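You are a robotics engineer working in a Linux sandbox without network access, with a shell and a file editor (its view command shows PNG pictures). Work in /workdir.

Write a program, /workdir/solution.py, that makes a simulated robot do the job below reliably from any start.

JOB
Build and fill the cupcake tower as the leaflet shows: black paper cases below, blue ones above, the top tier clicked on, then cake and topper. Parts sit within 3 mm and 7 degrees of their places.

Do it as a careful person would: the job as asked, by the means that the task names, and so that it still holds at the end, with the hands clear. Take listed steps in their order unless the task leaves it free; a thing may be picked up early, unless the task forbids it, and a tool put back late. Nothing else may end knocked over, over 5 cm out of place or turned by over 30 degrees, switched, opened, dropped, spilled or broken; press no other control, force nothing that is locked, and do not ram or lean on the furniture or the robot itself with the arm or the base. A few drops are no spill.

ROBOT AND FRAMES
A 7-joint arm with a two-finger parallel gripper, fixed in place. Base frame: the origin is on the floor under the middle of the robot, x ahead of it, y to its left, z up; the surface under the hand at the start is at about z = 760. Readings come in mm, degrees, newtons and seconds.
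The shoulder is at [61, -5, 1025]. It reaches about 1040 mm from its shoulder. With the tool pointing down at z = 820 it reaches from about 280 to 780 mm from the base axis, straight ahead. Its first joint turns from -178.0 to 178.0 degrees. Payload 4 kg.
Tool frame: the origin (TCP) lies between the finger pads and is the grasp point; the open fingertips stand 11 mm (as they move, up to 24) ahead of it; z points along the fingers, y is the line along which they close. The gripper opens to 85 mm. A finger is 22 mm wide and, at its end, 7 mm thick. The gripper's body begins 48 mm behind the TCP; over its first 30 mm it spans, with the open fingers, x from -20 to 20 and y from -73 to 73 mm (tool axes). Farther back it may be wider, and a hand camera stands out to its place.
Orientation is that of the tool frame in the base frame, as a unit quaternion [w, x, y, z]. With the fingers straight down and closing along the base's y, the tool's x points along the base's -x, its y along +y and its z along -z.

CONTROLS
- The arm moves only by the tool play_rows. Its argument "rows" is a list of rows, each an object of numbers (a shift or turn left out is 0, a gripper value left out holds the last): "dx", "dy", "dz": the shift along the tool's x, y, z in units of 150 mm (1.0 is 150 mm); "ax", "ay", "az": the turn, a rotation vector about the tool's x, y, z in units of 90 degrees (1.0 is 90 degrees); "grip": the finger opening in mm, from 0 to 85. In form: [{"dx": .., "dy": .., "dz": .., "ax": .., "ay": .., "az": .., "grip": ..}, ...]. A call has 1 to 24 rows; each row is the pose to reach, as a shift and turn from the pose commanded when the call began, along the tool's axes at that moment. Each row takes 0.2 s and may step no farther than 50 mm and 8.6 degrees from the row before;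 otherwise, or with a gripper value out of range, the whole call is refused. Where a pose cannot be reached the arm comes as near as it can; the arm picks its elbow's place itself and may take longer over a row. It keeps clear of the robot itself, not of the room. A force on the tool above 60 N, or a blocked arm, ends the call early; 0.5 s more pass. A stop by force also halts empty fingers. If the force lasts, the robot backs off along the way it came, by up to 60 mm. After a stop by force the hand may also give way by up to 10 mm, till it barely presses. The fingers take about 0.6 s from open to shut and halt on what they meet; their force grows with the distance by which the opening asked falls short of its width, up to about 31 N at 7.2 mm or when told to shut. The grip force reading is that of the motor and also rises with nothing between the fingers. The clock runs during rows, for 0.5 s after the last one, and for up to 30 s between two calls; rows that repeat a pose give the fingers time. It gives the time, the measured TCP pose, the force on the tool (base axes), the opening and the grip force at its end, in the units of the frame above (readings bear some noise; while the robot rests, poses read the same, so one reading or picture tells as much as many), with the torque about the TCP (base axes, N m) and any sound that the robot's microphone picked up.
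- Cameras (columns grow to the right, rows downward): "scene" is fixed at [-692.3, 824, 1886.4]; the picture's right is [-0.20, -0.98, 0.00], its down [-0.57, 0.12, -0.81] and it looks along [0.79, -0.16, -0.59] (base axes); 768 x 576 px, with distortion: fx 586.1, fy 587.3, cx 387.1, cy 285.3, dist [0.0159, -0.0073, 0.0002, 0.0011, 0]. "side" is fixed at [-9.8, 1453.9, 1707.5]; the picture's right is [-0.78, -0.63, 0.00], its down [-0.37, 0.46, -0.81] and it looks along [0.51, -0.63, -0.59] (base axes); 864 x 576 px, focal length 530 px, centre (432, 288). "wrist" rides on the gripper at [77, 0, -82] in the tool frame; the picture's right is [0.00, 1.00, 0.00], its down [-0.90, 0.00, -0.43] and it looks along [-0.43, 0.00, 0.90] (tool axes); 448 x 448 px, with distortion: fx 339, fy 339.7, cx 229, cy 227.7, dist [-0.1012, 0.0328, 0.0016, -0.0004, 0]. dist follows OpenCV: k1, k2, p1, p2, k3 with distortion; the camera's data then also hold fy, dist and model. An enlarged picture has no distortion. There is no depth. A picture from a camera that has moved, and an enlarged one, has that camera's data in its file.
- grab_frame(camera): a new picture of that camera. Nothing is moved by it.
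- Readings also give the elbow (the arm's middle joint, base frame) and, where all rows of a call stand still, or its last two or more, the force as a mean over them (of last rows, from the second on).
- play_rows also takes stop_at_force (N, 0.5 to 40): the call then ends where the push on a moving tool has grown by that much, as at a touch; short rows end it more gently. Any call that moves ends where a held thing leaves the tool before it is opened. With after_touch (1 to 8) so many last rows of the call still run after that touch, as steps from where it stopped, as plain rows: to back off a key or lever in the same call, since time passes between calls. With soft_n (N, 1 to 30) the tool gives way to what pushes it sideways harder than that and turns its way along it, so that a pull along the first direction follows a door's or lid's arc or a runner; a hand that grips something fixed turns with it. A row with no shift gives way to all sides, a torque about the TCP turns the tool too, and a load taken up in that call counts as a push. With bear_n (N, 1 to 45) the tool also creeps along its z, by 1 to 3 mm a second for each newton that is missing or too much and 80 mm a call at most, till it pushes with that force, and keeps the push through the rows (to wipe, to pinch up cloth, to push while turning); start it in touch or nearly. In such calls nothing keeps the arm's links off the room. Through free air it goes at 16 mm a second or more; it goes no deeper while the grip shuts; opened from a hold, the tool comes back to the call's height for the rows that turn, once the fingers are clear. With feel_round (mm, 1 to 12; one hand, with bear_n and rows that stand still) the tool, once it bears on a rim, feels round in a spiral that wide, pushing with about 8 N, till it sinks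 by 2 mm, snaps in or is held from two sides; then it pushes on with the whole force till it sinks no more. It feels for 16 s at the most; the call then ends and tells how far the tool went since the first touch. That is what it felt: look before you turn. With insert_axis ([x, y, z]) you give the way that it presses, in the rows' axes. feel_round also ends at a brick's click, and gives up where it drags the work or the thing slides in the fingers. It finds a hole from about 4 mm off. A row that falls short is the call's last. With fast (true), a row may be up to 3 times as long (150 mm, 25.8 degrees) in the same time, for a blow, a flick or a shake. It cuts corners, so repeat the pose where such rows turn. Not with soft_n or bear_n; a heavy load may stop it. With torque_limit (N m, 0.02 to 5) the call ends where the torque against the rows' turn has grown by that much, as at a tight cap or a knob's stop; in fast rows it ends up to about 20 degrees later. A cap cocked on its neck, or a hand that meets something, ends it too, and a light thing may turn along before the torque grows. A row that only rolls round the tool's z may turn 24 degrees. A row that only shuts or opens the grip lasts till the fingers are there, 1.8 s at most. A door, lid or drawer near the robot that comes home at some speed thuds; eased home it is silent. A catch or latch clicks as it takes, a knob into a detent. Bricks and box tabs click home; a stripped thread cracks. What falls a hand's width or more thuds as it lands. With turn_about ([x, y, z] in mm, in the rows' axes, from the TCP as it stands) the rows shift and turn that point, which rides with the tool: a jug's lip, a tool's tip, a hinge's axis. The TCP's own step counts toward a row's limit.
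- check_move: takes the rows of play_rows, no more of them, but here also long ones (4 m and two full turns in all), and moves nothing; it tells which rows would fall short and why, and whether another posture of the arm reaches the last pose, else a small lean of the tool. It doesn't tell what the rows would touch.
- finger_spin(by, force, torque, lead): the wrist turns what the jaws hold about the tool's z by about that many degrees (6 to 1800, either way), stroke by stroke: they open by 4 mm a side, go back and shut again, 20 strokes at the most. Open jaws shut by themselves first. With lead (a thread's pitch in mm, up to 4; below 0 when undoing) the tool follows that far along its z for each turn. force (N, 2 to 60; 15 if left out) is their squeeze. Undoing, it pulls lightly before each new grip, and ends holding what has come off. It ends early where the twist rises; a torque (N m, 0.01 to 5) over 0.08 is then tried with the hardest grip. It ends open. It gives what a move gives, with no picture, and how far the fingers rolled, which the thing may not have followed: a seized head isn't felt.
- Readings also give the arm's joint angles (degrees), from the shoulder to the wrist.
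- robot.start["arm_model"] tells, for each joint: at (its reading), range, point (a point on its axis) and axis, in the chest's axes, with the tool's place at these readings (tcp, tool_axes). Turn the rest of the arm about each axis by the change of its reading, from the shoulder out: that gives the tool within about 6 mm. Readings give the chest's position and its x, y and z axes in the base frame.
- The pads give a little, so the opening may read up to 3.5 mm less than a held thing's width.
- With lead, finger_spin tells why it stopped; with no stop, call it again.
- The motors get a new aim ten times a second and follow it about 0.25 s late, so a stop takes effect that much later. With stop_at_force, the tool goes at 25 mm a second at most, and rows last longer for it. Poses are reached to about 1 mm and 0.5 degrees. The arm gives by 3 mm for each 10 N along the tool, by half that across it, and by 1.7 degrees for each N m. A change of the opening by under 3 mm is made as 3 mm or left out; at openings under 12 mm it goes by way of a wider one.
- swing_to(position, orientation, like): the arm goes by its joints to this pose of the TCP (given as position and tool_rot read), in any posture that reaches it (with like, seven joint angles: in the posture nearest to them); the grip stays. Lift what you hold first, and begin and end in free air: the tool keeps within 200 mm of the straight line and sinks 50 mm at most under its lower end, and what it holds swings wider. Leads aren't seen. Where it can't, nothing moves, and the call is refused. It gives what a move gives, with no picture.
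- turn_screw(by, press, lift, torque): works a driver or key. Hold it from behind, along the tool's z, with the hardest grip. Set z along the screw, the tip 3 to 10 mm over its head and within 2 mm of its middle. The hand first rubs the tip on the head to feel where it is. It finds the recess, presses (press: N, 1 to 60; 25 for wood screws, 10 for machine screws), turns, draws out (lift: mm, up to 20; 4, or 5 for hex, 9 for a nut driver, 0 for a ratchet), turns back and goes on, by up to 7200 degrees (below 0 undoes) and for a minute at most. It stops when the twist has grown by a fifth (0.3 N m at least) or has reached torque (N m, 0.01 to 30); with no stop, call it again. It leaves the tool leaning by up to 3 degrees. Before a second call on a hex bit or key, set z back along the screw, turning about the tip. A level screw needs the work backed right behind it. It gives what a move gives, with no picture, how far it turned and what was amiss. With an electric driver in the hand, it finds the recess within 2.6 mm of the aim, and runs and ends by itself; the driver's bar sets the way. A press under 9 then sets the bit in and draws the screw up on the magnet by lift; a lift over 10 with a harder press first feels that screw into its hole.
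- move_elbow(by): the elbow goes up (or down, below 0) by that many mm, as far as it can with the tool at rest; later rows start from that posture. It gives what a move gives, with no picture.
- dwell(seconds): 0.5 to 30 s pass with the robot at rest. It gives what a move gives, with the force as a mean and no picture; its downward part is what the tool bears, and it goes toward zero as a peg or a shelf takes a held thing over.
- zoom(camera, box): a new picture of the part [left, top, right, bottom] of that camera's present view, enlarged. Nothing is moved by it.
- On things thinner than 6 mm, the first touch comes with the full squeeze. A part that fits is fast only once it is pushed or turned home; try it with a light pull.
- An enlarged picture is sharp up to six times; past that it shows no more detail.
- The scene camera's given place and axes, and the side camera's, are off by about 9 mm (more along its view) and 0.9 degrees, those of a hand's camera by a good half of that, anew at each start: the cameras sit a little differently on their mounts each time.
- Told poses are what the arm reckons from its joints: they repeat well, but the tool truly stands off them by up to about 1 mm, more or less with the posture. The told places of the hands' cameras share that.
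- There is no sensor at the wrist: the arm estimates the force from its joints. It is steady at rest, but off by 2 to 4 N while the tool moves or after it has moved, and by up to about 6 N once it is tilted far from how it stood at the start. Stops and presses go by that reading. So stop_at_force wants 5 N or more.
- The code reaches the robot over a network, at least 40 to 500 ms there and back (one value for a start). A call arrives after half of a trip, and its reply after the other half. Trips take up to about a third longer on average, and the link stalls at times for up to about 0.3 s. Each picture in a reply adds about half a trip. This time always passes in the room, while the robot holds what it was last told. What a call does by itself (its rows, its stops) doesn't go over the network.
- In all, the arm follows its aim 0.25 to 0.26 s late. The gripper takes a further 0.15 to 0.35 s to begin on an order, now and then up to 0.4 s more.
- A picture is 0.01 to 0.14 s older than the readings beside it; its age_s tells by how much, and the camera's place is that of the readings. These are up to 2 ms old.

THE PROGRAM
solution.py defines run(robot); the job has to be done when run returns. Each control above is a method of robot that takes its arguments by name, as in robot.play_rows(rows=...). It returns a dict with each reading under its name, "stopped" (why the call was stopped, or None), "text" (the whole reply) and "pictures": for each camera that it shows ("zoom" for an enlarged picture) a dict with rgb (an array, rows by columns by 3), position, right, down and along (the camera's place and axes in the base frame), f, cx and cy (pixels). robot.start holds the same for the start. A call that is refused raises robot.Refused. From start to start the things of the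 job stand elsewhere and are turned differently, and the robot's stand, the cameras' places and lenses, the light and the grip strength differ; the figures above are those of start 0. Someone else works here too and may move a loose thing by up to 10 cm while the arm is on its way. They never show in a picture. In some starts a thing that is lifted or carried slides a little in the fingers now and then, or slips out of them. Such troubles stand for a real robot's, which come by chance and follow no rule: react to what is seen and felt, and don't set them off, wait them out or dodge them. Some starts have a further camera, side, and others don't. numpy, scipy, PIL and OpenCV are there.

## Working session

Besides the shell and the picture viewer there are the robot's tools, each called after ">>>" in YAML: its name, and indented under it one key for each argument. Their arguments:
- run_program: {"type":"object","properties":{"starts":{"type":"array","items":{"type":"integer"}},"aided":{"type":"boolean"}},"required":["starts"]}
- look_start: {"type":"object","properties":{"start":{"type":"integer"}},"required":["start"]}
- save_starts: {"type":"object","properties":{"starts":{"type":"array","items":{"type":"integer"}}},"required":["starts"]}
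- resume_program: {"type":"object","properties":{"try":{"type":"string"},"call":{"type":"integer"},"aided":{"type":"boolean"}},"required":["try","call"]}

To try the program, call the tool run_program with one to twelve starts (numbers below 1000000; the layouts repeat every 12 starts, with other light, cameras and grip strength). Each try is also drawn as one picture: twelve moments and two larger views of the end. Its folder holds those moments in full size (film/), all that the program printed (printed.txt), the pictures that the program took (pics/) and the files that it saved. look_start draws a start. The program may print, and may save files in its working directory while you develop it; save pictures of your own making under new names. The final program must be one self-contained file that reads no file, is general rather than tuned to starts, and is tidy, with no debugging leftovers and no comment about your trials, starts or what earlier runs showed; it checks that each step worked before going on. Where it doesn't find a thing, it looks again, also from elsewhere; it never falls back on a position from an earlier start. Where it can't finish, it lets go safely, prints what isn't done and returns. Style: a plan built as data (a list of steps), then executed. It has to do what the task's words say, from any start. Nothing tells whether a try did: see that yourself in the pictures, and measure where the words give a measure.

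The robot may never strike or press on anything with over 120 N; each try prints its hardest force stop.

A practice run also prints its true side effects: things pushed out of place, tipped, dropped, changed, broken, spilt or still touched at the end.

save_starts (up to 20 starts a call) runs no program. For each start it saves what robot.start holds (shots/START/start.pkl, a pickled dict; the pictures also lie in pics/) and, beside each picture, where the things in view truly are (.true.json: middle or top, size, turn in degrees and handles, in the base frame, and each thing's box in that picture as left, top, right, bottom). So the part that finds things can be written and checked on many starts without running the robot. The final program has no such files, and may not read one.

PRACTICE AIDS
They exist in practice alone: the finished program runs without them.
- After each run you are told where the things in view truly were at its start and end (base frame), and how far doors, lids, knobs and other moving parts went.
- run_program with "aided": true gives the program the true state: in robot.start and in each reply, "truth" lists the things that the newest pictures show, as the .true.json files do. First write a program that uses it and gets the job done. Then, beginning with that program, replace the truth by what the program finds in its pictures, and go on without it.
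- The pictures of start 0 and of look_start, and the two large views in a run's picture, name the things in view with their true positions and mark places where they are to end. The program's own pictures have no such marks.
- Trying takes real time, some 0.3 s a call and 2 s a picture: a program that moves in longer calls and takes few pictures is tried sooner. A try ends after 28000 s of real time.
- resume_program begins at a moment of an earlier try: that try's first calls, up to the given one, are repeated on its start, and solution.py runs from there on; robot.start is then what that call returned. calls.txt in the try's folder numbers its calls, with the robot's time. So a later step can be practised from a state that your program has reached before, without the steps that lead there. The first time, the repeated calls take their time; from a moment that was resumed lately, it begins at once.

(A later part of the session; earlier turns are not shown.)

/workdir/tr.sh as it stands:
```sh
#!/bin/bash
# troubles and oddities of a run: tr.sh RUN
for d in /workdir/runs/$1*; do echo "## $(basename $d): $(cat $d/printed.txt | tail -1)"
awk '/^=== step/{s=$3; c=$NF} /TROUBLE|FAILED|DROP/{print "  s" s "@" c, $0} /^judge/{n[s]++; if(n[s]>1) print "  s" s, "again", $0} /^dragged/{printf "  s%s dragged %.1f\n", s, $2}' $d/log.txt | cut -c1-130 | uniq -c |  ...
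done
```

>>> run_program:
  starts: [300,301,302,303,304,305,306,307,308,309,310,311]
  aided: true

```text
start 300: the program ran to its end; ended at 2046 s after 690 calls; force stops 0; side effects: none; picture: runs/046_start300/film.png
truly, at the start (base frame, mm): bottom tier middle [424.0, 473.0, 784.0], turned -43.0 degrees; mini chocolate cupcake middle [163.0, 811.0, 793.0], turned -79.0 degrees; mini chocolate cupcake middle [272.0, 705.0, 793.0], turned -42.0 degrees; mini chocolate cupcake middle [119.0, 661.0, 793.0], turned -17.0 degrees; mini chocolate cupcake middle [297.0, 603.0, 793.0], turned 36.0 degrees; mini chocolate cupcake middle [26.0, 704.0, 793.0], turned 47.0 degrees; mini chocolate cupcake middle [166.0, 596.0, 793.0], turned -34.0 degrees; mini vanilla cupcake middle [217.0, 758.0, 793.0], turned -67.0 degrees; mini vanilla cupcake middle [110.0, 756.0, 793.0], turned -30.0 degrees; mini vanilla cupcake middle [219.0, 650.0, 793.0], turned -63.0 degrees; mini vanilla cupcake middle [196.0, 523.0, 793.0], turned 65.0 degrees; red banded pillar middle [537.0, 206.0, 806.0], turned 37.0 degrees; blue banded pillar middle [409.0, 278.0, 795.0], turned 32.0 degrees; middle tier middle [605.0, 307.0, 787.0], turned -46.0 degrees; little iced cake middle [583.0, 139.0, 791.0], turned 9.0 degrees; life ring topper middle [654.0, 94.0, 804.0], turned -46.0 degrees
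truly, at the end (base frame, mm): bottom tier middle [424.0, 473.0, 784.0], turned -43.0 degrees; mini chocolate cupcake middle [440.0, 547.0, 807.0], turned -44.0 degrees; mini chocolate cupcake middle [497.0, 497.0, 807.0], turned -40.0 degrees; mini chocolate cupcake middle [119.0, 661.0, 793.0], turned -17.0 degrees; mini chocolate cupcake middle [480.0, 422.0, 807.0], turned -42.0 degrees; mini chocolate cupcake middle [367.0, 525.0, 807.0], turned -44.0 degrees; mini chocolate cupcake middle [166.0, 596.0, 793.0], turned -34.0 degrees; mini vanilla cupcake middle [217.0, 758.0, 793.0], turned -67.0 degrees; mini vanilla cupcake middle [110.0, 756.0, 793.0], turned -30.0 degrees; mini vanilla cupcake middle [219.0, 650.0, 793.0], turned -63.0 degrees; mini vanilla cupcake middle [196.0, 523.0, 793.0], turned 65.0 degrees; red banded pillar middle [424.0, 473.0, 833.0], turned -43.0 degrees; blue banded pillar middle [409.0, 278.0, 795.0], turned 32.0 degrees; middle tier middle [605.0, 307.0, 787.0], turned -46.0 degrees; little iced cake middle [583.0, 139.0, 791.0], turned 9.0 degrees; life ring topper middle [654.0, 94.0, 804.0], turned -46.0 degrees
FAILED 6 no cupcake in a black case is to be seen

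start 301: the program ran to its end; ended at 863 s after 405 calls; force stops 0; side effects: none; picture: runs/046_start301/film.png
truly, at the start (base frame, mm): bottom tier middle [438.0, 496.0, 784.0], turned -46.0 degrees; mini chocolate cupcake middle [314.0, 622.0, 793.0], turned -50.0 degrees; mini chocolate cupcake middle [271.0, 695.0, 793.0], turned -48.0 degrees; mini chocolate cupcake middle [164.0, 703.0, 793.0], turned -81.0 degrees; mini chocolate cupcake middle [262.0, 588.0, 793.0], turned -44.0 degrees; mini chocolate cupcake middle [52.0, 690.0, 793.0], turned 85.0 degrees; mini chocolate cupcake middle [113.0, 616.0, 793.0], turned 156.0 degrees; mini vanilla cupcake middle [222.0, 753.0, 793.0], turned -73.0 degrees; mini vanilla cupcake middle [136.0, 819.0, 793.0], turned -89.0 degrees; mini vanilla cupcake middle [213.0, 645.0, 793.0], turned -69.0 degrees; mini vanilla cupcake middle [208.0, 501.0, 793.0], turned 170.0 degrees; red banded pillar middle [456.0, 244.0, 806.0], turned 88.0 degrees; blue banded pillar middle [525.0, 205.0, 804.0], turned -43.0 degrees; middle tier middle [595.0, 310.0, 787.0], turned -43.0 degrees; little iced cake middle [570.0, 129.0, 791.0], turned 106.0 degrees; life ring topper middle [655.0, 100.0, 804.0], turned -43.0 degrees
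truly, at the end (base frame, mm): bottom tier middle [438.0, 496.0, 784.0], turned -46.0 degrees; mini chocolate cupcake middle [459.0, 570.0, 807.0], turned -46.0 degrees; mini chocolate cupcake middle [365.0, 478.0, 807.0], turned -46.0 degrees; mini chocolate cupcake middle [418.0, 423.0, 807.0], turned -45.0 degrees; mini chocolate cupcake middle [384.0, 550.0, 807.0], turned -46.0 degrees; mini chocolate cupcake middle [512.0, 516.0, 807.0], turned -50.0 degrees; mini chocolate cupcake middle [491.0, 442.0, 807.0], turned -46.0 degrees; mini vanilla cupcake middle [439.0, 446.0, 887.0], turned -45.0 degrees; mini vanilla cupcake middle [490.0, 496.0, 887.0], turned -46.0 degrees; mini vanilla cupcake middle [387.0, 496.0, 887.0], turned -47.0 degrees; mini vanilla cupcake middle [437.0, 549.0, 887.0], turned -42.0 degrees; red banded pillar middle [439.0, 496.0, 833.0], turned 135.0 degrees; blue banded pillar middle [438.0, 496.0, 917.0], turned 42.0 degrees; middle tier middle [438.0, 496.0, 876.0], turned -44.0 degrees; little iced cake middle [439.0, 495.0, 986.0], turned 110.0 degrees; life ring topper middle [438.0, 494.0, 1023.0], turned -46.0 degrees
DONE

start 302: the program ran to its end; ended at 919 s after 464 calls; force stops 0; side effects: none; picture: runs/046_start302/film.png
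truly, at the start (base frame, mm): bottom tier middle [492.0, 411.0, 784.0], turned -43.0 degrees; mini chocolate cupcake middle [177.0, 581.0, 793.0], turned -140.0 degrees; mini chocolate cupcake middle [329.0, 623.0, 793.0], turned 144.0 degrees; mini chocolate cupcake middle [227.0, 642.0, 793.0], turned -76.0 degrees; mini chocolate cupcake middle [369.0, 539.0, 793.0], turned 13.0 degrees; mini chocolate cupcake middle [75.0, 629.0, 793.0], turned 81.0 degrees; mini chocolate cupcake middle [227.0, 535.0, 793.0], turned -35.0 degrees; mini vanilla cupcake middle [281.0, 696.0, 793.0], turned -68.0 degrees; mini vanilla cupcake middle [146.0, 788.0, 781.0], turned 88.0 degrees; mini vanilla cupcake middle [123.0, 701.0, 793.0], turned -157.0 degrees; mini vanilla cupcake middle [323.0, 470.0, 793.0], turned -29.0 degrees; red banded pillar middle [541.0, 192.0, 806.0], turned 51.0 degrees; blue banded pillar middle [605.0, 123.0, 804.0], turned -48.0 degrees; middle tier middle [685.0, 220.0, 787.0], turned -48.0 degrees; little iced cake middle [695.0, 78.0, 791.0], turned -48.0 degrees; life ring topper middle [724.0, 5.0, 804.0], turned -48.0 degrees
truly, at the end (base frame, mm): bottom tier middle [492.0, 411.0, 784.0], turned -43.0 degrees; mini chocolate cupcake middle [419.0, 390.0, 807.0], turned -47.0 degrees; mini chocolate cupcake middle [510.0, 485.0, 807.0], turned -44.0 degrees; mini chocolate cupcake middle [476.0, 338.0, 807.0], turned -43.0 degrees; mini chocolate cupcake middle [437.0, 464.0, 807.0], turned -42.0 degrees; mini chocolate cupcake middle [566.0, 434.0, 807.0], turned -43.0 degrees; mini chocolate cupcake middle [548.0, 360.0, 807.0], turned -43.0 degrees; mini vanilla cupcake middle [495.0, 361.0, 887.0], turned -44.0 degrees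; mini vanilla cupcake middle [544.0, 414.0, 887.0], turned -44.0 degrees; mini vanilla cupcake middle [441.0, 410.0, 887.0], turned -43.0 degrees; mini vanilla cupcake middle [491.0, 463.0, 887.0], turned -42.0 degrees; red banded pillar middle [492.0, 412.0, 833.0], turned 137.0 degrees; blue banded pillar middle [492.0, 412.0, 917.0], turned -133.0 degrees; middle tier middle [492.0, 412.0, 876.0], turned -43.0 degrees; little iced cake middle [492.0, 412.0, 986.0], turned -47.0 degrees; life ring topper middle [491.0, 411.0, 1023.0], turned -43.0 degrees
DONE

start 303: the program ran to its end; ended at 973 s after 499 calls; force stops 0; side effects: none; picture: runs/046_start303/film.png
truly, at the start (base frame, mm): bottom tier middle [366.0, 477.0, 784.0], turned -44.0 degrees; mini chocolate cupcake middle [100.0, 807.0, 793.0], turned -84.0 degrees; mini chocolate cupcake middle [198.0, 692.0, 793.0], turned -47.0 degrees; mini chocolate cupcake middle [28.0, 654.0, 793.0], turned 17.0 degrees; mini chocolate cupcake middle [190.0, 585.0, 793.0], turned -43.0 degrees; mini chocolate cupcake middle [-53.0, 787.0, 781.0], turned -138.0 degrees; mini chocolate cupcake middle [83.0, 593.0, 793.0], turned -39.0 degrees; mini vanilla cupcake middle [149.0, 749.0, 793.0], turned -72.0 degrees; mini vanilla cupcake middle [70.0, 727.0, 793.0], turned -153.0 degrees; mini vanilla cupcake middle [141.0, 642.0, 793.0], turned -68.0 degrees; mini vanilla cupcake middle [157.0, 508.0, 793.0], turned -52.0 degrees; red banded pillar middle [406.0, 250.0, 806.0], turned 46.0 degrees; blue banded pillar middle [448.0, 222.0, 804.0], turned -45.0 degrees; middle tier middle [521.0, 323.0, 787.0], turned -45.0 degrees; little iced cake middle [475.0, 132.0, 788.0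], turned 95.0 degrees; life ring topper middle [573.0, 111.0, 804.0], turned -45.0 degrees
truly, at the end (base frame, mm): bottom tier middle [366.0, 477.0, 784.0], turned -44.0 degrees; mini chocolate cupcake middle [293.0, 456.0, 807.0], turned -43.0 degrees; mini chocolate cupcake middle [312.0, 531.0, 807.0], turned -44.0 degrees; mini chocolate cupcake middle [421.0, 425.0, 807.0], turned -43.0 degrees; mini chocolate cupcake middle [440.0, 498.0, 807.0], turned -44.0 degrees; mini chocolate cupcake middle [348.0, 404.0, 807.0], turned -44.0 degrees; mini chocolate cupcake middle [385.0, 551.0, 807.0], turned -44.0 degrees; mini vanilla cupcake middle [370.0, 427.0, 887.0], turned -44.0 degrees; mini vanilla cupcake middle [418.0, 480.0, 887.0], turned -43.0 degrees; mini vanilla cupcake middle [364.0, 530.0, 887.0], turned -44.0 degrees; mini vanilla cupcake middle [316.0, 474.0, 887.0], turned -42.0 degrees; red banded pillar middle [367.0, 477.0, 833.0], turned -42.0 degrees; blue banded pillar middle [368.0, 477.0, 917.0], turned 50.0 degrees; middle tier middle [367.0, 477.0, 876.0], turned -41.0 degrees; little iced cake middle [367.0, 478.0, 986.0], turned 6.0 degrees; life ring topper middle [368.0, 479.0, 1023.0], turned -44.0 degrees
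DONE

start 304: the program ran to its end; ended at 861 s after 438 calls; force stops 0; side effects: none; picture: runs/046_start304/film.png
truly, at the start (base frame, mm): bottom tier middle [463.0, 449.0, 784.0], turned -46.0 degrees; mini chocolate cupcake middle [180.0, 664.0, 793.0], turned -127.0 degrees; mini chocolate cupcake middle [296.0, 666.0, 793.0], turned -44.0 degrees; mini chocolate cupcake middle [196.0, 526.0, 793.0], turned -66.0 degrees; mini chocolate cupcake middle [341.0, 593.0, 793.0], turned 49.0 degrees; mini chocolate cupcake middle [39.0, 670.0, 793.0], turned -10.0 degrees; mini chocolate cupcake middle [127.0, 620.0, 793.0], turned -139.0 degrees; mini vanilla cupcake middle [243.0, 721.0, 793.0], turned -69.0 degrees; mini vanilla cupcake middle [136.0, 723.0, 793.0], turned -32.0 degrees; mini vanilla cupcake middle [272.0, 563.0, 793.0], turned -15.0 degrees; mini vanilla cupcake middle [280.0, 438.0, 781.0], turned 38.0 degrees; red banded pillar middle [486.0, 231.0, 806.0], turned -179.0 degrees; blue banded pillar middle [542.0, 194.0, 804.0], turned -36.0 degrees; middle tier middle [631.0, 269.0, 787.0], turned -43.0 degrees; little iced cake middle [608.0, 87.0, 791.0], turned -23.0 degrees; life ring topper middle [691.0, 59.0, 804.0], turned -43.0 degrees
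truly, at the end (base frame, mm): bottom tier middle [463.0, 449.0, 784.0], turned -46.0 degrees; mini chocolate cupcake middle [389.0, 431.0, 807.0], turned -46.0 degrees; mini chocolate cupcake middle [442.0, 377.0, 807.0], turned -47.0 degrees; mini chocolate cupcake middle [411.0, 504.0, 807.0], turned -46.0 degrees; mini chocolate cupcake middle [485.0, 522.0, 807.0], turned -46.0 degrees; mini chocolate cupcake middle [515.0, 394.0, 807.0], turned -45.0 degrees; mini chocolate cupcake middle [537.0, 467.0, 807.0], turned -47.0 degrees; mini vanilla cupcake middle [464.0, 397.0, 887.0], turned -46.0 degrees; mini vanilla cupcake middle [413.0, 449.0, 887.0], turned -46.0 degrees; mini vanilla cupcake middle [465.0, 500.0, 887.0], turned -47.0 degrees; mini vanilla cupcake middle [516.0, 447.0, 887.0], turned -46.0 degrees; red banded pillar middle [463.0, 449.0, 833.0], turned -136.0 degrees; blue banded pillar middle [464.0, 449.0, 917.0], turned 45.0 degrees; middle tier middle [464.0, 449.0, 876.0], turned -46.0 degrees; little iced cake middle [464.0, 448.0, 986.0], turned -25.0 degrees; life ring topper middle [463.0, 450.0, 1023.0], turned -46.0 degrees
DONE

start 305: the program ran to its end; ended at 921 s after 453 calls; force stops 0; side effects: none; picture: runs/046_start305/film.png
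truly, at the start (base frame, mm): bottom tier middle [388.0, 460.0, 784.0], turned -51.0 degrees; mini chocolate cupcake middle [-21.0, 694.0, 793.0], turned -89.0 degrees; mini chocolate cupcake middle [205.0, 669.0, 793.0], turned -44.0 degrees; mini chocolate cupcake middle [79.0, 642.0, 793.0], turned 56.0 degrees; mini chocolate cupcake middle [200.0, 551.0, 793.0], turned -178.0 degrees; mini chocolate cupcake middle [47.0, 729.0, 793.0], turned -61.0 degrees; mini chocolate cupcake middle [95.0, 564.0, 793.0], turned -36.0 degrees; mini vanilla cupcake middle [153.0, 724.0, 793.0], turned -69.0 degrees; mini vanilla cupcake middle [21.0, 599.0, 793.0], turned 67.0 degrees; mini vanilla cupcake middle [150.0, 616.0, 793.0], turned -65.0 degrees; mini vanilla cupcake middle [143.0, 498.0, 793.0], turned 70.0 degrees; red banded pillar middle [493.0, 157.0, 806.0], turned 129.0 degrees; blue banded pillar middle [628.0, 172.0, 804.0], turned -100.0 degrees; middle tier middle [554.0, 279.0, 787.0], turned -45.0 degrees; little iced cake middle [412.0, 227.0, 791.0], turned 49.0 degrees; life ring topper middle [605.0, 67.0, 804.0], turned -45.0 degrees
truly, at the end (base frame, mm): bottom tier middle [388.0, 460.0, 784.0], turned -51.0 degrees; mini chocolate cupcake middle [313.0, 448.0, 807.0], turned -51.0 degrees; mini chocolate cupcake middle [415.0, 531.0, 807.0], turned -50.0 degrees; mini chocolate cupcake middle [436.0, 402.0, 807.0], turned -50.0 degrees; mini chocolate cupcake middle [463.0, 473.0, 807.0], turned -51.0 degrees; mini chocolate cupcake middle [361.0, 389.0, 807.0], turned -51.0 degrees; mini chocolate cupcake middle [340.0, 519.0, 807.0], turned -51.0 degrees; mini vanilla cupcake middle [394.0, 514.0, 887.0], turned -50.0 degrees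; mini vanilla cupcake middle [440.0, 456.0, 887.0], turned -50.0 degrees; mini vanilla cupcake middle [337.0, 467.0, 887.0], turned -49.0 degrees; mini vanilla cupcake middle [383.0, 410.0, 887.0], turned -48.0 degrees; red banded pillar middle [388.0, 460.0, 833.0], turned -141.0 degrees; blue banded pillar middle [388.0, 461.0, 917.0], turned -51.0 degrees; middle tier middle [388.0, 461.0, 876.0], turned 39.0 degrees; little iced cake middle [388.0, 461.0, 986.0], turned 43.0 degrees; life ring topper middle [389.0, 460.0, 1023.0], turned -51.0 degrees
DONE

start 306: the program ran to its end; ended at 1079 s after 468 calls; force stops 0; side effects: none; picture: runs/046_start306/film.png
truly, at the start (base frame, mm): bottom tier middle [347.0, 477.0, 784.0], turned -122.0 degrees; mini chocolate cupcake middle [80.0, 810.0, 793.0], turned -77.0 degrees; mini chocolate cupcake middle [192.0, 707.0, 793.0], turned -40.0 degrees; mini chocolate cupcake middle [85.0, 702.0, 793.0], turned -73.0 degrees; mini chocolate cupcake middle [215.0, 618.0, 793.0], turned 131.0 degrees; mini chocolate cupcake middle [-14.0, 675.0, 793.0], turned -11.0 degrees; mini chocolate cupcake middle [64.0, 567.0, 793.0], turned 70.0 degrees; mini vanilla cupcake middle [136.0, 759.0, 793.0], turned -65.0 degrees; mini vanilla cupcake middle [0.0, 780.0, 793.0], turned -161.0 degrees; mini vanilla cupcake middle [117.0, 624.0, 793.0], turned 32.0 degrees; mini vanilla cupcake middle [158.0, 544.0, 793.0], turned 53.0 degrees; red banded pillar middle [395.0, 253.0, 806.0], turned -46.0 degrees; blue banded pillar middle [430.0, 200.0, 804.0], turned 106.0 degrees; middle tier middle [516.0, 307.0, 787.0], turned -46.0 degrees; little iced cake middle [487.0, 161.0, 791.0],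 turned -136.0 degrees; life ring topper middle [563.0, 94.0, 804.0], turned -46.0 degrees
truly, at the end (base frame, mm): bottom tier middle [347.0, 477.0, 784.0], turned -122.0 degrees; mini chocolate cupcake middle [271.0, 481.0, 807.0], turned -122.0 degrees; mini chocolate cupcake middle [312.0, 545.0, 807.0], turned -122.0 degrees; mini chocolate cupcake middle [424.0, 475.0, 807.0], turned -122.0 degrees; mini chocolate cupcake middle [307.0, 413.0, 807.0], turned -122.0 degrees; mini chocolate cupcake middle [388.0, 542.0, 807.0], turned -122.0 degrees; mini chocolate cupcake middle [384.0, 410.0, 807.0], turned -120.0 degrees; mini vanilla cupcake middle [399.0, 490.0, 887.0], turned -122.0 degrees; mini vanilla cupcake middle [360.0, 428.0, 887.0], turned -121.0 degrees; mini vanilla cupcake middle [297.0, 466.0, 887.0], turned -121.0 degrees; mini vanilla cupcake middle [336.0, 528.0, 887.0], turned -123.0 degrees; red banded pillar middle [348.0, 478.0, 833.0], turned 58.0 degrees; blue banded pillar middle [348.0, 478.0, 917.0], turned 57.0 degrees; middle tier middle [348.0, 478.0, 876.0], turned -32.0 degrees; little iced cake middle [347.0, 478.0, 986.0], turned -137.0 degrees; life ring topper middle [348.0, 478.0, 1023.0], turned 58.0 degrees
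DONE

start 307: the program ran to its end; ended at 1109 s after 505 calls; force stops 0; side effects: none; picture: runs/046_start307/film.png
truly, at the start (base frame, mm): bottom tier middle [525.0, 10.0, 784.0], turned -92.0 degrees; mini chocolate cupcake middle [591.0, 419.0, 793.0], turned -125.0 degrees; mini chocolate cupcake middle [591.0, 267.0, 793.0], turned -88.0 degrees; mini chocolate cupcake middle [407.0, 459.0, 793.0], turned 169.0 degrees; mini chocolate cupcake middle [538.0, 193.0, 793.0], turned 91.0 degrees; mini chocolate cupcake middle [408.0, 373.0, 793.0], turned 5.0 degrees; mini chocolate cupcake middle [429.0, 282.0, 793.0], turned 1.0 degrees; mini vanilla cupcake middle [505.0, 367.0, 793.0], turned 173.0 degrees; mini vanilla cupcake middle [513.0, 440.0, 793.0], turned 118.0 degrees; mini vanilla cupcake middle [515.0, 267.0, 793.0], turned -109.0 degrees; mini vanilla cupcake middle [434.0, 164.0, 793.0], turned 10.0 degrees; red banded pillar middle [426.0, -185.0, 806.0], turned 127.0 degrees; blue banded pillar middle [413.0, -256.0, 804.0], turned 60.0 degrees; middle tier middle [537.0, -225.0, 787.0], turned -93.0 degrees; little iced cake middle [445.0, -333.0, 791.0], turned -93.0 degrees; life ring topper middle [415.0, -405.0, 804.0], turned -93.0 degrees
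truly, at the end (base frame, mm): bottom tier middle [525.0, 10.0, 784.0], turned -92.0 degrees; mini chocolate cupcake middle [461.0, 50.0, 807.0], turned -92.0 degrees; mini chocolate cupcake middle [527.0, 86.0, 807.0], turned -92.0 degrees; mini chocolate cupcake middle [592.0, 46.0, 807.0], turned -92.0 degrees; mini chocolate cupcake middle [524.0, -66.0, 807.0], turned -91.0 degrees; mini chocolate cupcake middle [590.0, -29.0, 807.0], turned -91.0 degrees; mini chocolate cupcake middle [458.0, -26.0, 807.0], turned -92.0 degrees; mini vanilla cupcake middle [563.0, 45.0, 887.0], turned -91.0 degrees; mini vanilla cupcake middle [490.0, 47.0, 887.0], turned -91.0 degrees; mini vanilla cupcake middle [490.0, -26.0, 887.0], turned -93.0 degrees; mini vanilla cupcake middle [561.0, -28.0, 887.0], turned -91.0 degrees; red banded pillar middle [526.0, 10.0, 833.0], turned 178.0 degrees; blue banded pillar middle [526.0, 10.0, 917.0], turned 91.0 degrees; middle tier middle [526.0, 10.0, 876.0], turned -92.0 degrees; little iced cake middle [526.0, 10.0, 986.0], turned -90.0 degrees; life ring topper middle [525.0, 12.0, 1023.0], turned -92.0 degrees
DONE

start 308: the program ran to its end; ended at 1046 s after 461 calls; force stops 0; side effects: none; picture: runs/046_start308/film.png
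truly, at the start (base frame, mm): bottom tier middle [444.0, 476.0, 784.0], turned -47.0 degrees; mini chocolate cupcake middle [192.0, 785.0, 793.0], turned -80.0 degrees; mini chocolate cupcake middle [300.0, 678.0, 793.0], turned -43.0 degrees; mini chocolate cupcake middle [184.0, 667.0, 793.0], turned -110.0 degrees; mini chocolate cupcake middle [298.0, 557.0, 793.0], turned 45.0 degrees; mini chocolate cupcake middle [65.0, 687.0, 793.0], turned 47.0 degrees; mini chocolate cupcake middle [140.0, 564.0, 793.0], turned -72.0 degrees; mini vanilla cupcake middle [246.0, 731.0, 793.0], turned -68.0 degrees; mini vanilla cupcake middle [138.0, 731.0, 793.0], turned -31.0 degrees; mini vanilla cupcake middle [246.0, 624.0, 793.0], turned -64.0 degrees; mini vanilla cupcake middle [246.0, 516.0, 793.0], turned -27.0 degrees; red banded pillar middle [566.0, 144.0, 806.0], turned -87.0 degrees; blue banded pillar middle [757.0, 61.0, 776.0], turned -134.0 degrees; middle tier middle [599.0, 295.0, 787.0], turned -45.0 degrees; little iced cake middle [648.0, 155.0, 791.0], turned 134.0 degrees; life ring topper middle [650.0, 83.0, 804.0], turned -45.0 degrees
truly, at the end (base frame, mm): bottom tier middle [444.0, 476.0, 784.0], turned -47.0 degrees; mini chocolate cupcake middle [422.0, 403.0, 807.0], turned -47.0 degrees; mini chocolate cupcake middle [371.0, 460.0, 807.0], turned -48.0 degrees; mini chocolate cupcake middle [519.0, 492.0, 807.0], turned -47.0 degrees; mini chocolate cupcake middle [393.0, 533.0, 807.0], turned -47.0 degrees; mini chocolate cupcake middle [467.0, 549.0, 807.0], turned -47.0 degrees; mini chocolate cupcake middle [496.0, 421.0, 807.0], turned -47.0 degrees; mini vanilla cupcake middle [497.0, 475.0, 887.0], turned -47.0 degrees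; mini vanilla cupcake middle [443.0, 426.0, 887.0], turned -47.0 degrees; mini vanilla cupcake middle [394.0, 479.0, 887.0], turned -47.0 degrees; mini vanilla cupcake middle [447.0, 528.0, 887.0], turned -47.0 degrees; red banded pillar middle [445.0, 476.0, 833.0], turned -48.0 degrees; blue banded pillar middle [445.0, 477.0, 917.0], turned -137.0 degrees; middle tier middle [445.0, 476.0, 876.0], turned -47.0 degrees; little iced cake middle [446.0, 476.0, 986.0], turned 130.0 degrees; life ring topper middle [445.0, 475.0, 1023.0], turned -48.0 degrees
DONE

start 309: the program ran to its end; ended at 931 s after 424 calls; force stops 0; side effects: none; picture: runs/046_start309/film.png
truly, at the start (base frame, mm): bottom tier middle [446.0, 415.0, 784.0], turned -45.0 degrees; mini chocolate cupcake middle [122.0, 746.0, 793.0], turned -79.0 degrees; mini chocolate cupcake middle [232.0, 641.0, 793.0], turned -42.0 degrees; mini chocolate cupcake middle [80.0, 581.0, 793.0], turned -17.0 degrees; mini chocolate cupcake middle [301.0, 548.0, 793.0], turned 37.0 degrees; mini chocolate cupcake middle [17.0, 636.0, 793.0], turned -71.0 degrees; mini chocolate cupcake middle [127.0, 531.0, 793.0], turned -34.0 degrees; mini vanilla cupcake middle [126.0, 638.0, 793.0], turned -171.0 degrees; mini vanilla cupcake middle [42.0, 703.0, 793.0], turned -129.0 degrees; mini vanilla cupcake middle [179.0, 586.0, 793.0], turned -63.0 degrees; mini vanilla cupcake middle [228.0, 406.0, 781.0], turned -175.0 degrees; red banded pillar middle [460.0, 162.0, 806.0], turned 102.0 degrees; blue banded pillar middle [533.0, 130.0, 804.0], turned -42.0 degrees; middle tier middle [601.0, 235.0, 787.0], turned -42.0 degrees; little iced cake middle [595.0, 64.0, 791.0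], turned 172.0 degrees; life ring topper middle [663.0, 26.0, 804.0], turned -42.0 degrees
truly, at the end (base frame, mm): bottom tier middle [446.0, 415.0, 784.0], turned -45.0 degrees; mini chocolate cupcake middle [427.0, 342.0, 807.0], turned -44.0 degrees; mini chocolate cupcake middle [392.0, 469.0, 807.0], turned -46.0 degrees; mini chocolate cupcake middle [500.0, 362.0, 807.0], turned -44.0 degrees; mini chocolate cupcake middle [520.0, 435.0, 807.0], turned -48.0 degrees; mini chocolate cupcake middle [466.0, 488.0, 807.0], turned -43.0 degrees; mini chocolate cupcake middle [373.0, 396.0, 807.0], turned -44.0 degrees; mini vanilla cupcake middle [448.0, 467.0, 887.0], turned -46.0 degrees; mini vanilla cupcake middle [446.0, 364.0, 887.0], turned -44.0 degrees; mini vanilla cupcake middle [396.0, 417.0, 887.0], turned -47.0 degrees; mini vanilla cupcake middle [498.0, 414.0, 887.0], turned -45.0 degrees; red banded pillar middle [446.0, 415.0, 833.0], turned 134.0 degrees; blue banded pillar middle [448.0, 415.0, 917.0], turned -136.0 degrees; middle tier middle [447.0, 415.0, 876.0], turned -46.0 degrees; little iced cake middle [447.0, 415.0, 986.0], turned 170.0 degrees; life ring topper middle [446.0, 414.0, 1023.0], turned -45.0 degrees
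DONE

start 310: the program ran to its end; ended at 942 s after 492 calls; force stops 0; side effects: none; picture: runs/046_start310/film.png
truly, at the start (base frame, mm): bottom tier middle [507.0, 418.0, 784.0], turned -49.0 degrees; mini chocolate cupcake middle [178.0, 728.0, 793.0], turned 6.0 degrees; mini chocolate cupcake middle [326.0, 634.0, 793.0], turned -40.0 degrees; mini chocolate cupcake middle [218.0, 628.0, 793.0], turned -73.0 degrees; mini chocolate cupcake middle [362.0, 518.0, 793.0], turned -106.0 degrees; mini chocolate cupcake middle [152.0, 585.0, 793.0], turned -166.0 degrees; mini chocolate cupcake middle [210.0, 505.0, 793.0], turned 73.0 degrees; mini vanilla cupcake middle [269.0, 684.0, 793.0], turned -65.0 degrees; mini vanilla cupcake middle [36.0, 664.0, 781.0], turned 55.0 degrees; mini vanilla cupcake middle [275.0, 577.0, 793.0], turned -61.0 degrees; mini vanilla cupcake middle [297.0, 456.0, 793.0], turned -72.0 degrees; red banded pillar middle [543.0, 197.0, 806.0], turned -45.0 degrees; blue banded pillar middle [593.0, 115.0, 804.0], turned 135.0 degrees; middle tier middle [662.0, 253.0, 787.0], turned -45.0 degrees; little iced cake middle [655.0, 78.0, 791.0], turned -147.0 degrees; life ring topper middle [714.0, 41.0, 804.0], turned -45.0 degrees
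truly, at the end (base frame, mm): bottom tier middle [507.0, 418.0, 784.0], turned -49.0 degrees; mini chocolate cupcake middle [484.0, 348.0, 807.0], turned -50.0 degrees; mini chocolate cupcake middle [531.0, 491.0, 807.0], turned -49.0 degrees; mini chocolate cupcake middle [433.0, 404.0, 807.0], turned -48.0 degrees; mini chocolate cupcake middle [557.0, 362.0, 807.0], turned -49.0 degrees; mini chocolate cupcake middle [582.0, 434.0, 807.0], turned -49.0 degrees; mini chocolate cupcake middle [457.0, 476.0, 807.0], turned -52.0 degrees; mini vanilla cupcake middle [504.0, 368.0, 887.0], turned -50.0 degrees; mini vanilla cupcake middle [559.0, 416.0, 887.0], turned -50.0 degrees; mini vanilla cupcake middle [454.0, 422.0, 887.0], turned -49.0 degrees; mini vanilla cupcake middle [511.0, 470.0, 887.0], turned -49.0 degrees; red banded pillar middle [507.0, 419.0, 833.0], turned 42.0 degrees; blue banded pillar middle [507.0, 419.0, 917.0], turned -135.0 degrees; middle tier middle [507.0, 419.0, 876.0], turned -48.0 degrees; little iced cake middle [507.0, 419.0, 986.0], turned -150.0 degrees; life ring topper middle [508.0, 417.0, 1023.0], turned -48.0 degrees
DONE

start 311: the program ran to its end; ended at 919 s after 432 calls; force stops 0; side effects: none; picture: runs/046_start311/film.png
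truly, at the start (base frame, mm): bottom tier middle [492.0, 429.0, 784.0], turned -43.0 degrees; mini chocolate cupcake middle [228.0, 750.0, 793.0], turned -80.0 degrees; mini chocolate cupcake middle [335.0, 642.0, 793.0], turned -43.0 degrees; mini chocolate cupcake middle [228.0, 642.0, 793.0], turned -76.0 degrees; mini chocolate cupcake middle [165.0, 565.0, 793.0], turned 39.0 degrees; mini chocolate cupcake middle [100.0, 602.0, 793.0], turned 114.0 degrees; mini chocolate cupcake middle [224.0, 479.0, 793.0], turned 30.0 degrees; mini vanilla cupcake middle [298.0, 448.0, 793.0], turned -50.0 degrees; mini vanilla cupcake middle [174.0, 696.0, 793.0], turned -31.0 degrees; mini vanilla cupcake middle [281.0, 588.0, 793.0], turned -64.0 degrees; mini vanilla cupcake middle [337.0, 519.0, 793.0], turned 171.0 degrees; red banded pillar middle [461.0, 260.0, 776.0], turned -132.0 degrees; blue banded pillar middle [577.0, 120.0, 804.0], turned 175.0 degrees; middle tier middle [652.0, 254.0, 787.0], turned -43.0 degrees; little iced cake middle [676.0, 114.0, 791.0], turned -43.0 degrees; life ring topper middle [712.0, 45.0, 804.0], turned -43.0 degrees
truly, at the end (base frame, mm): bottom tier middle [492.0, 429.0, 784.0], turned -43.0 degrees; mini chocolate cupcake middle [476.0, 355.0, 807.0], turned -43.0 degrees; mini chocolate cupcake middle [419.0, 406.0, 807.0], turned -44.0 degrees; mini chocolate cupcake middle [508.0, 503.0, 807.0], turned -43.0 degrees; mini chocolate cupcake middle [436.0, 481.0, 807.0], turned -43.0 degrees; mini chocolate cupcake middle [566.0, 451.0, 807.0], turned -42.0 degrees; mini chocolate cupcake middle [548.0, 378.0, 807.0], turned -42.0 degrees; mini vanilla cupcake middle [441.0, 428.0, 887.0], turned -43.0 degrees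; mini vanilla cupcake middle [544.0, 430.0, 887.0], turned -43.0 degrees; mini vanilla cupcake middle [493.0, 378.0, 887.0], turned -44.0 degrees; mini vanilla cupcake middle [491.0, 481.0, 887.0], turned -43.0 degrees; red banded pillar middle [492.0, 429.0, 833.0], turned -133.0 degrees; blue banded pillar middle [492.0, 429.0, 917.0], turned -136.0 degrees; middle tier middle [492.0, 429.0, 876.0], turned -44.0 degrees; little iced cake middle [493.0, 429.0, 986.0], turned -40.0 degrees; life ring topper middle [494.0, 429.0, 1023.0], turned -43.0 degrees
DONE
```

```bash
cd /workdir; ./tr.sh 046 | cut -c1-120 | head -50; grep -h '^survey' runs/046_start300/log.txt | head; cat src/f_find.py off.py
```

```text
## 046_start300: FAILED 6 no cupcake in a black case is to be seen
s2@79 TROUBLE the cupcake in a black case is no longer where it was
2   s5@213 TROUBLE no cupcake in a black case is to be seen
8   s6@344 TROUBLE no cupcake in a black case is to be seen
s6@344 FAILED no cupcake in a black case is to be seen
## 046_start301: DONE
s9 dragged 0.8
## 046_start302: DONE
s9 dragged -0.3
## 046_start303: DONE
s7 again judge [-0.3  0.2  0.4] turn 0.7
s9 dragged 1.4
s9 dragged 1.1
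## 046_start304: DONE
s9 dragged 0.2
## 046_start305: DONE
s9 dragged -0.2
## 046_start306: DONE
s4@109 TROUBLE the cupcake in a black case has slipped
s9 dragged 1.3
s9 dragged 0.5
## 046_start307: DONE
s9 dragged -0.2
s13 again judge [-1.  -0.2  0.8] turn 1.4
s15@404 TROUBLE the cake is no longer where it was
## 046_start308: DONE
s2@65 TROUBLE the cupcake in a black case is no longer where it was
s9 dragged 0.3
## 046_start309: DONE
s9 dragged -0.7
## 046_start310: DONE
s9 dragged 0.8
s11@281 TROUBLE the cupcake in a blue case has slipped
## 046_start311: DONE
s9 dragged -1.5
s9 dragged -1.2
s9 dragged -0.8
survey 16 11 0
survey 16 12 0
survey 15 13 1
survey 15 12 0
survey 12 9 1
survey 12 9 0
survey 12 9 1
survey 12 10 0
survey 11 9 0
survey 11 8 0
# ---------------------------------------------------------------- finding the parts

def rate(views, kind, stance, places, ring=True, samples=17):
    """How well a part fits the colours of the views, from 0 to 1, with its middle over each of the places.

    stance: its pose with the middle over the origin. ring: the table should show all round it.
    """
    hits, counts = np.zeros((2, len(places), len(PAINT)))
    middles = places + apply(stance, Z * kind.height / 2)
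    steps = np.linspace(-1, 1, samples) * (kind.size + 6)
    square = np.stack(np.meshgrid(steps, steps), -1).reshape(-1, 2)
    for view in views:
        pixels = view.project(middles)
        depth = apply(inv(view.camera), middles)[:, 2]
        shown = np.flatnonzero(view.shows(pixels) & (depth > 60) & (view.f * kind.size / depth > 22))
        tiles = np.floor(pixels[shown] / (.2 * view.f)) @ [1, 1000]
        for tile in np.unique(tiles):
            group = shown[tiles == tile]
            model = group[norm(pixels[group] - pixels[group].mean(axis=0)).argmin()]
            offsets = square * view.f / depth[model] * norm(middles[model] - view.eye) / depth[model]
            colour = cast(kind.lathes, pose(places[model]) @ stance, view.eye, view.rays(pixels[model] + offsets))[1]
            near = cv2.dilate(np.uint8(colour != BACKGROUND).reshape(samples, -1), np.ones((1 + 2 * ring,) * 2)).ravel() > 0
            used = near & (colour != UNKNOWN) & (colour != SHADE)
            index = view.index(pixels[group, None] + offsets[used])
            sort = np.eye(len(PAINT))[colour[used]]
            counts[group] += view.open[index] @ sort
            hits[group] += view.open[index] * (view.likeness[(*index, colour[used])] / 255) @ sort
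    weight = counts / (counts + 4 + .06 * counts.sum(axis=1, keepdims=True))
    score = np.exp(np.sum(weight * np.log(.02 + hits / np.maximum(counts, 1)), 1) / np.maximum(weight.sum(axis=1), 1e-6))
    return score * (counts.sum(axis=1) > 25)


def stances(kind, rest=None):
    """The turns of a part that stands upright, or rests in another way, with its middle over the origin."""
    if rest is None:
        return [spin(yaw) for yaw in kind.yaws]
    tilt, height, roll = rest
    ways = [spin(yaw) @ pose(Z * height, Y * tilt) @ spin(roll) for yaw in range(0, 360, 20 if tilt > 45 else 45)]
    return [pose(apply(way, Z * kind.height / 2) * [-1, -1, 0]) @ way for way in ways]


def guesses(views, kind, places, most, rest=None):
    """The likeliest poses of a part over the places."""
    ways = stances(kind, rest)
    places = places[share(views, places + apply(ways[0], Z * kind.height * (.5 if rest else .7)), UNKNOWN) > .6]
    if not len(places):
        return []
    scores = np.array([rate(views, kind, way, places) for way in ways])
    best, found = scores.max(axis=0), []
    while len(found) < most and best.max() > .42:
        i = best.argmax()
        found.append(pose(places[i]) @ ways[scores[:, i].argmax()])
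        best[norm(places - places[i]) < .8 * kind.size] = 0
    return found


def refine(views, kind, T, others, slack=(6, 6, 5, 6, 6, 10), reaches=(9, 5, 2.5, 1.2)):
    """A part's pose, fitted to the nearest views, and how sure that is, from 0 to 1."""
    middle = apply(T, Z * kind.height / 2)
    if len(views) > 2:
        views = [view for view in views if view.shows(view.project(middle))]
        views = sorted(views, key=lambda view: norm(view.eye - middle))[:4]
    others = [other for other in others if norm(other.middle - middle) < other.kind.size + kind.size + 40]
    return fit(views, kind, T, placed(T, middle), np.array(slack) * [1, 1, 1, 1, 1, kind.shows_turn], reaches, others)[:2]


def overlap(a, b):
    return min(a.distance(b.hull()).min(), b.distance(a.hull()).min()) < -12 or norm(a.middle - b.middle) < 20


def find(grounds, wanted, known, earlier=()):
    """Looks for so many parts of each kind; gives the sure finds, and the best doubtful ones for those still missing.

    grounds: (views, places) of the table and of other tops. A part is first sought where it was earlier.
    """
    found, maybe = [], []

    def missing():
        return wanted - Counter(thing.kind for thing in found)

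    def consider(views, kind, poses):
        swung = [nudged(T, pose(Thing(kind, T).middle), np.r_[0, 0, 0, Z * turn])
                 for T in poses if tilt_of(T) > 45 and kind.soft for turn in (25, -25)]
        for T in poses + swung + [twin for T in poses for twin in kind.twins_of(T)]:
            T, met = refine(views, kind, T, known + found)
            alike = rate(views, kind, T, np.zeros((1, 3)))[0]
            if alike > .55 and met > 0:
                maybe.append((met * alike ** 2, met, Thing(kind, T)))

    def accept(needed):
        for _, met, thing in sorted(maybe, key=lambda entry: -entry[0]):
            if met > needed and missing()[thing.kind] and not any(overlap(thing, other) for other in known + found):
                found.append(thing)

    for thing in earlier:
        consider(grounds[0][0], thing.kind, [thing.pose])
    accept(.58)
    for (views, places), upright in itertools.product(grounds, (True, False)):
        for thing in known + found:
            places = places[thing.distance(places + Z * 15) > 5]
        for kind, count in missing().items():
            for rest in [None] if upright else kind.rests:
                consider(views, kind, guesses(views, kind, places, count + 5, rest))
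        accept(.62 if upright else .55)
    sure = len(found)
    accept(.35)
    return found[:sure], found[sure:]


def peg_scores(views, T, yaws):
    """How strongly the edges of a square peg that stands at T show, for each turn of it."""
    half, top = PEG_SIDE / 2, PEG_HEIGHT
    s = np.linspace(-.8, .8, 9)[:, None]
    # each edge: its middle, half its length, and the normals of the two faces that meet there
    edges = [((half - 1.5, 0, top), Y * (half - 1.5), Z, X + Z), ((half, 0, top - 1.5), Y * half, X + Z, X),
             ((half, 0, 0), Y * half, X, X), ((half, half, top / 2 - .8), Z * (top / 2 - .8), X, Y)]
    scores = np.zeros(len(yaws))
    for view in views:
        scale = view.f / norm(view.eye - T[:3, 3])
        grey = np.log(cv2.GaussianBlur(view.rgb.mean(axis=2), (0, 0), max(.15 * scale, .7)) + 20)
        for i, yaw in enumerate(yaws):
            for side in range(4):
                S = T @ spin(yaw + 90 * side)
                eye = apply(inv(S), view.eye)
                for middle, run, *faces in edges:
                    line = view.project(apply(S, middle + s * run))
                    if max(unit(eye - middle) @ face for face in faces) > .05 and view.shows(line).all():
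                        normal = unit(line[-1] - line[0])[::-1] * [1, -1]
                        band = line[:, None] + np.linspace(-.75, .75, 7)[:, None] * scale * normal
                        profile = map_coordinates(grey, [band[..., 1], band[..., 0]], order=1)
                        step = np.abs(np.median(profile[:, 2:] - profile[:, :-2], axis=0)).max()
                        scores[i] += np.sqrt(step) * norm(line[-1] - line[0]) / scale
    return scores


def leaflet_foot(views, centre):
    """The table's frame, from the straight edge between cloth and paper behind the bottom tier; and how clear that is."""
    def step(along, normal, at):
        points = at + along
        return share(views, points - 4 * normal, CLOTH) * share(views, points + 4 * normal, WHITE)

    angles, distances = bearing(centre) + np.arange(-80, 80), np.arange(110, 300, 2.0)
    normals = heading(angles)[:, None, None]
    scores = step(np.cross(normals, Z) * np.arange(-130, 131, 10)[:, None], normals,
                  centre + normals * distances[:, None, None]).mean(axis=2)
    i, j = np.unravel_index(gaussian_filter1d(scores, 1).argmax(), scores.shape)
    table = pose(centre + heading(angles[i]) * distances[j], Z * (angles[i] - 90))
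    aside = np.arange(-360, 361, 4.0)
    paper = step(aside[:, None] * table[:3, 0], table[:3, 1], table[:3, 3]) - .3
    middle = aside[np.convolve(paper, np.ones(int(LEAFLET_WIDTH / 4)), "same").argmax()]
    return table @ pose(X * middle), scores[i, j]


import glob,os
exec(''.join(open(f).read() for f in sorted(glob.glob('/workdir/'+os.environ.get('SRC','src')+'/*.py'))))
import pickle,sys,time
TAG=['']
def P(*a): pass
def DEBUG(*a): pass
from lg import mont
NAMES={'bottom tier':BOTTOM,'middle tier':MIDDLE,'mini chocolate cupcake':CHOCOLATE,'mini vanilla cupcake':VANILLA,'red banded pillar':RED_PILLAR,'blue banded pillar':BLUE_PILLAR,'little iced cake':CAKE,'life ring topper':TOPPER}
def tool_of(l):
    w,x,y,z=l['state']['tool_rot']; return pose(l['state']['position'],Rotation.from_quat([x,y,z,w]).as_rotvec(degrees=True))
def view_of(l,mount=np.eye(4)):
    return View(l['pic'],mount,[apply(tool_of(l),c) for c in finger_corners(l['state']['opening'])])
def truth_of(L):
    T={}
    for l in L:
        for t in l['truth'] or []: T[(t['name'],tuple(np.round(np.array(t['centre'])/20)))]=t
    return list(T.values())
def draw(view,things,m=None):
    m=view.rgb.copy() if m is None else m
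    for t in things:
        for p in outline(view,t.kind.lathes,t.pose,spacing=2)[1]: m[int(p[1]+.5),int(p[0]+.5)]=(0,255,0)
    return m
def load(d,tags=('survey',)):
    d=glob.glob(f'/workdir/runs/008_start{d}')[0] if isinstance(d,int) else d
    L=pickle.load(open(d+'/log.pkl','rb')); S=pickle.load(open(d+'/state.pkl','rb'))
    V=[view_of(l,S['mount']) for l in L if l['tag'] in tags]
    for v in V: v.white=S['white']
    return V,S,truth_of(L)
ALL=[MIDDLE,TOP,CAKE,RED_PILLAR,BLUE_PILLAR,TOPPER]+[CHOCOLATE]*6+[VANILLA]*4
KINDS={k.name:k for k in ALL+[BOTTOM]}
def report(found,TT):
    o=[]
    for f in found:
        m=f.middle; k=f.kind; t=min(TT,key=lambda t:norm(m[:2]-t['centre'][:2])); d=norm(m[:2]-t['centre'][:2])
        if k is TOP: o.append('top z%.1f t%d'%(f.pose[2,3],tilt_of(f.pose)))
        elif k.beads is not None and t['tilt']<5 and abs(wrap(bearing(f.pose[:3,0])-t['yaw'],180))>8: o.append('yaw%d'%wrap(bearing(f.pose[:3,0])-t['yaw'],180))
        elif NAMES[t['name']] is not k or d>4 or abs(tilt_of(f.pose)-t['tilt'])>7 or t['tilt']>5: o.append('%s=%s d%d t%d/%d'%(k.name[-10:],t['name'][:8],d,tilt_of(f.pose),t['tilt']))
    return o,[k.name for k in Counter(ALL)-Counter(f.kind for f in found)]
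def check(v,kind,T,others=(),k=2,half=None):
    """draws the expected edges: green met, red missed (with where the edge was found)"""
    m=cv2.resize(v.rgb,None,fx=k,fy=k,interpolation=cv2.INTER_CUBIC)
    pts,px,n,st,sc=outline(v,kind.lathes,T,others,max(.6,2.5*norm(T[:3,3]-v.eye)/v.f))
    if len(pts):
        off,s=find_edges(v,px,n,st,sc,1.5); ok=(s>16)&(np.abs(off/sc)<.45+.6/sc)
        for p,nn,o,ss,g in zip(px,n,off,s,ok):
            a=tuple(int(x) for x in (p+.5)*k); b=tuple(int(x) for x in (p+o*nn+.5)*k)
            cv2.circle(m,a,2,(0,255,0) if g else (255,0,0) if ss>16 else (255,0,255),-1)
            if ss>16: cv2.line(m,a,b,(255,255,0),1)
    if kind.beads is not None:
        b,f,_,_,ok=match_beads(v,kind,T)
        for p,q in zip(v.project(apply(T,b))[::8],f[::8]): cv2.circle(m,tuple(int(x) for x in (p+.5)*k),5,(0,255,0),1); cv2.circle(m,tuple(int(x) for x in (q+.5)*k),2,(0,255,255),-1)
    c=v.project(apply(T,Z*kind.height/2))*k; h=int(v.f*(half or kind.size)/norm(T[:3,3]-v.eye)*k*1.1)
    return np.ascontiguousarray(m[max(int(c[1])-h,0):int(c[1])+h,max(int(c[0])-h,0):int(c[0])+h])
def opened(d):
    d=glob.glob(f'/workdir/runs/{d}*')[0]
    L=pickle.load(open(d+'/log.pkl','rb')); S=pickle.load(open(d+'/state.pkl','rb'))
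    def V(i):
        v=view_of(L[i],S['mount']); v.white=S['white']; return v
    return L,S,V
```

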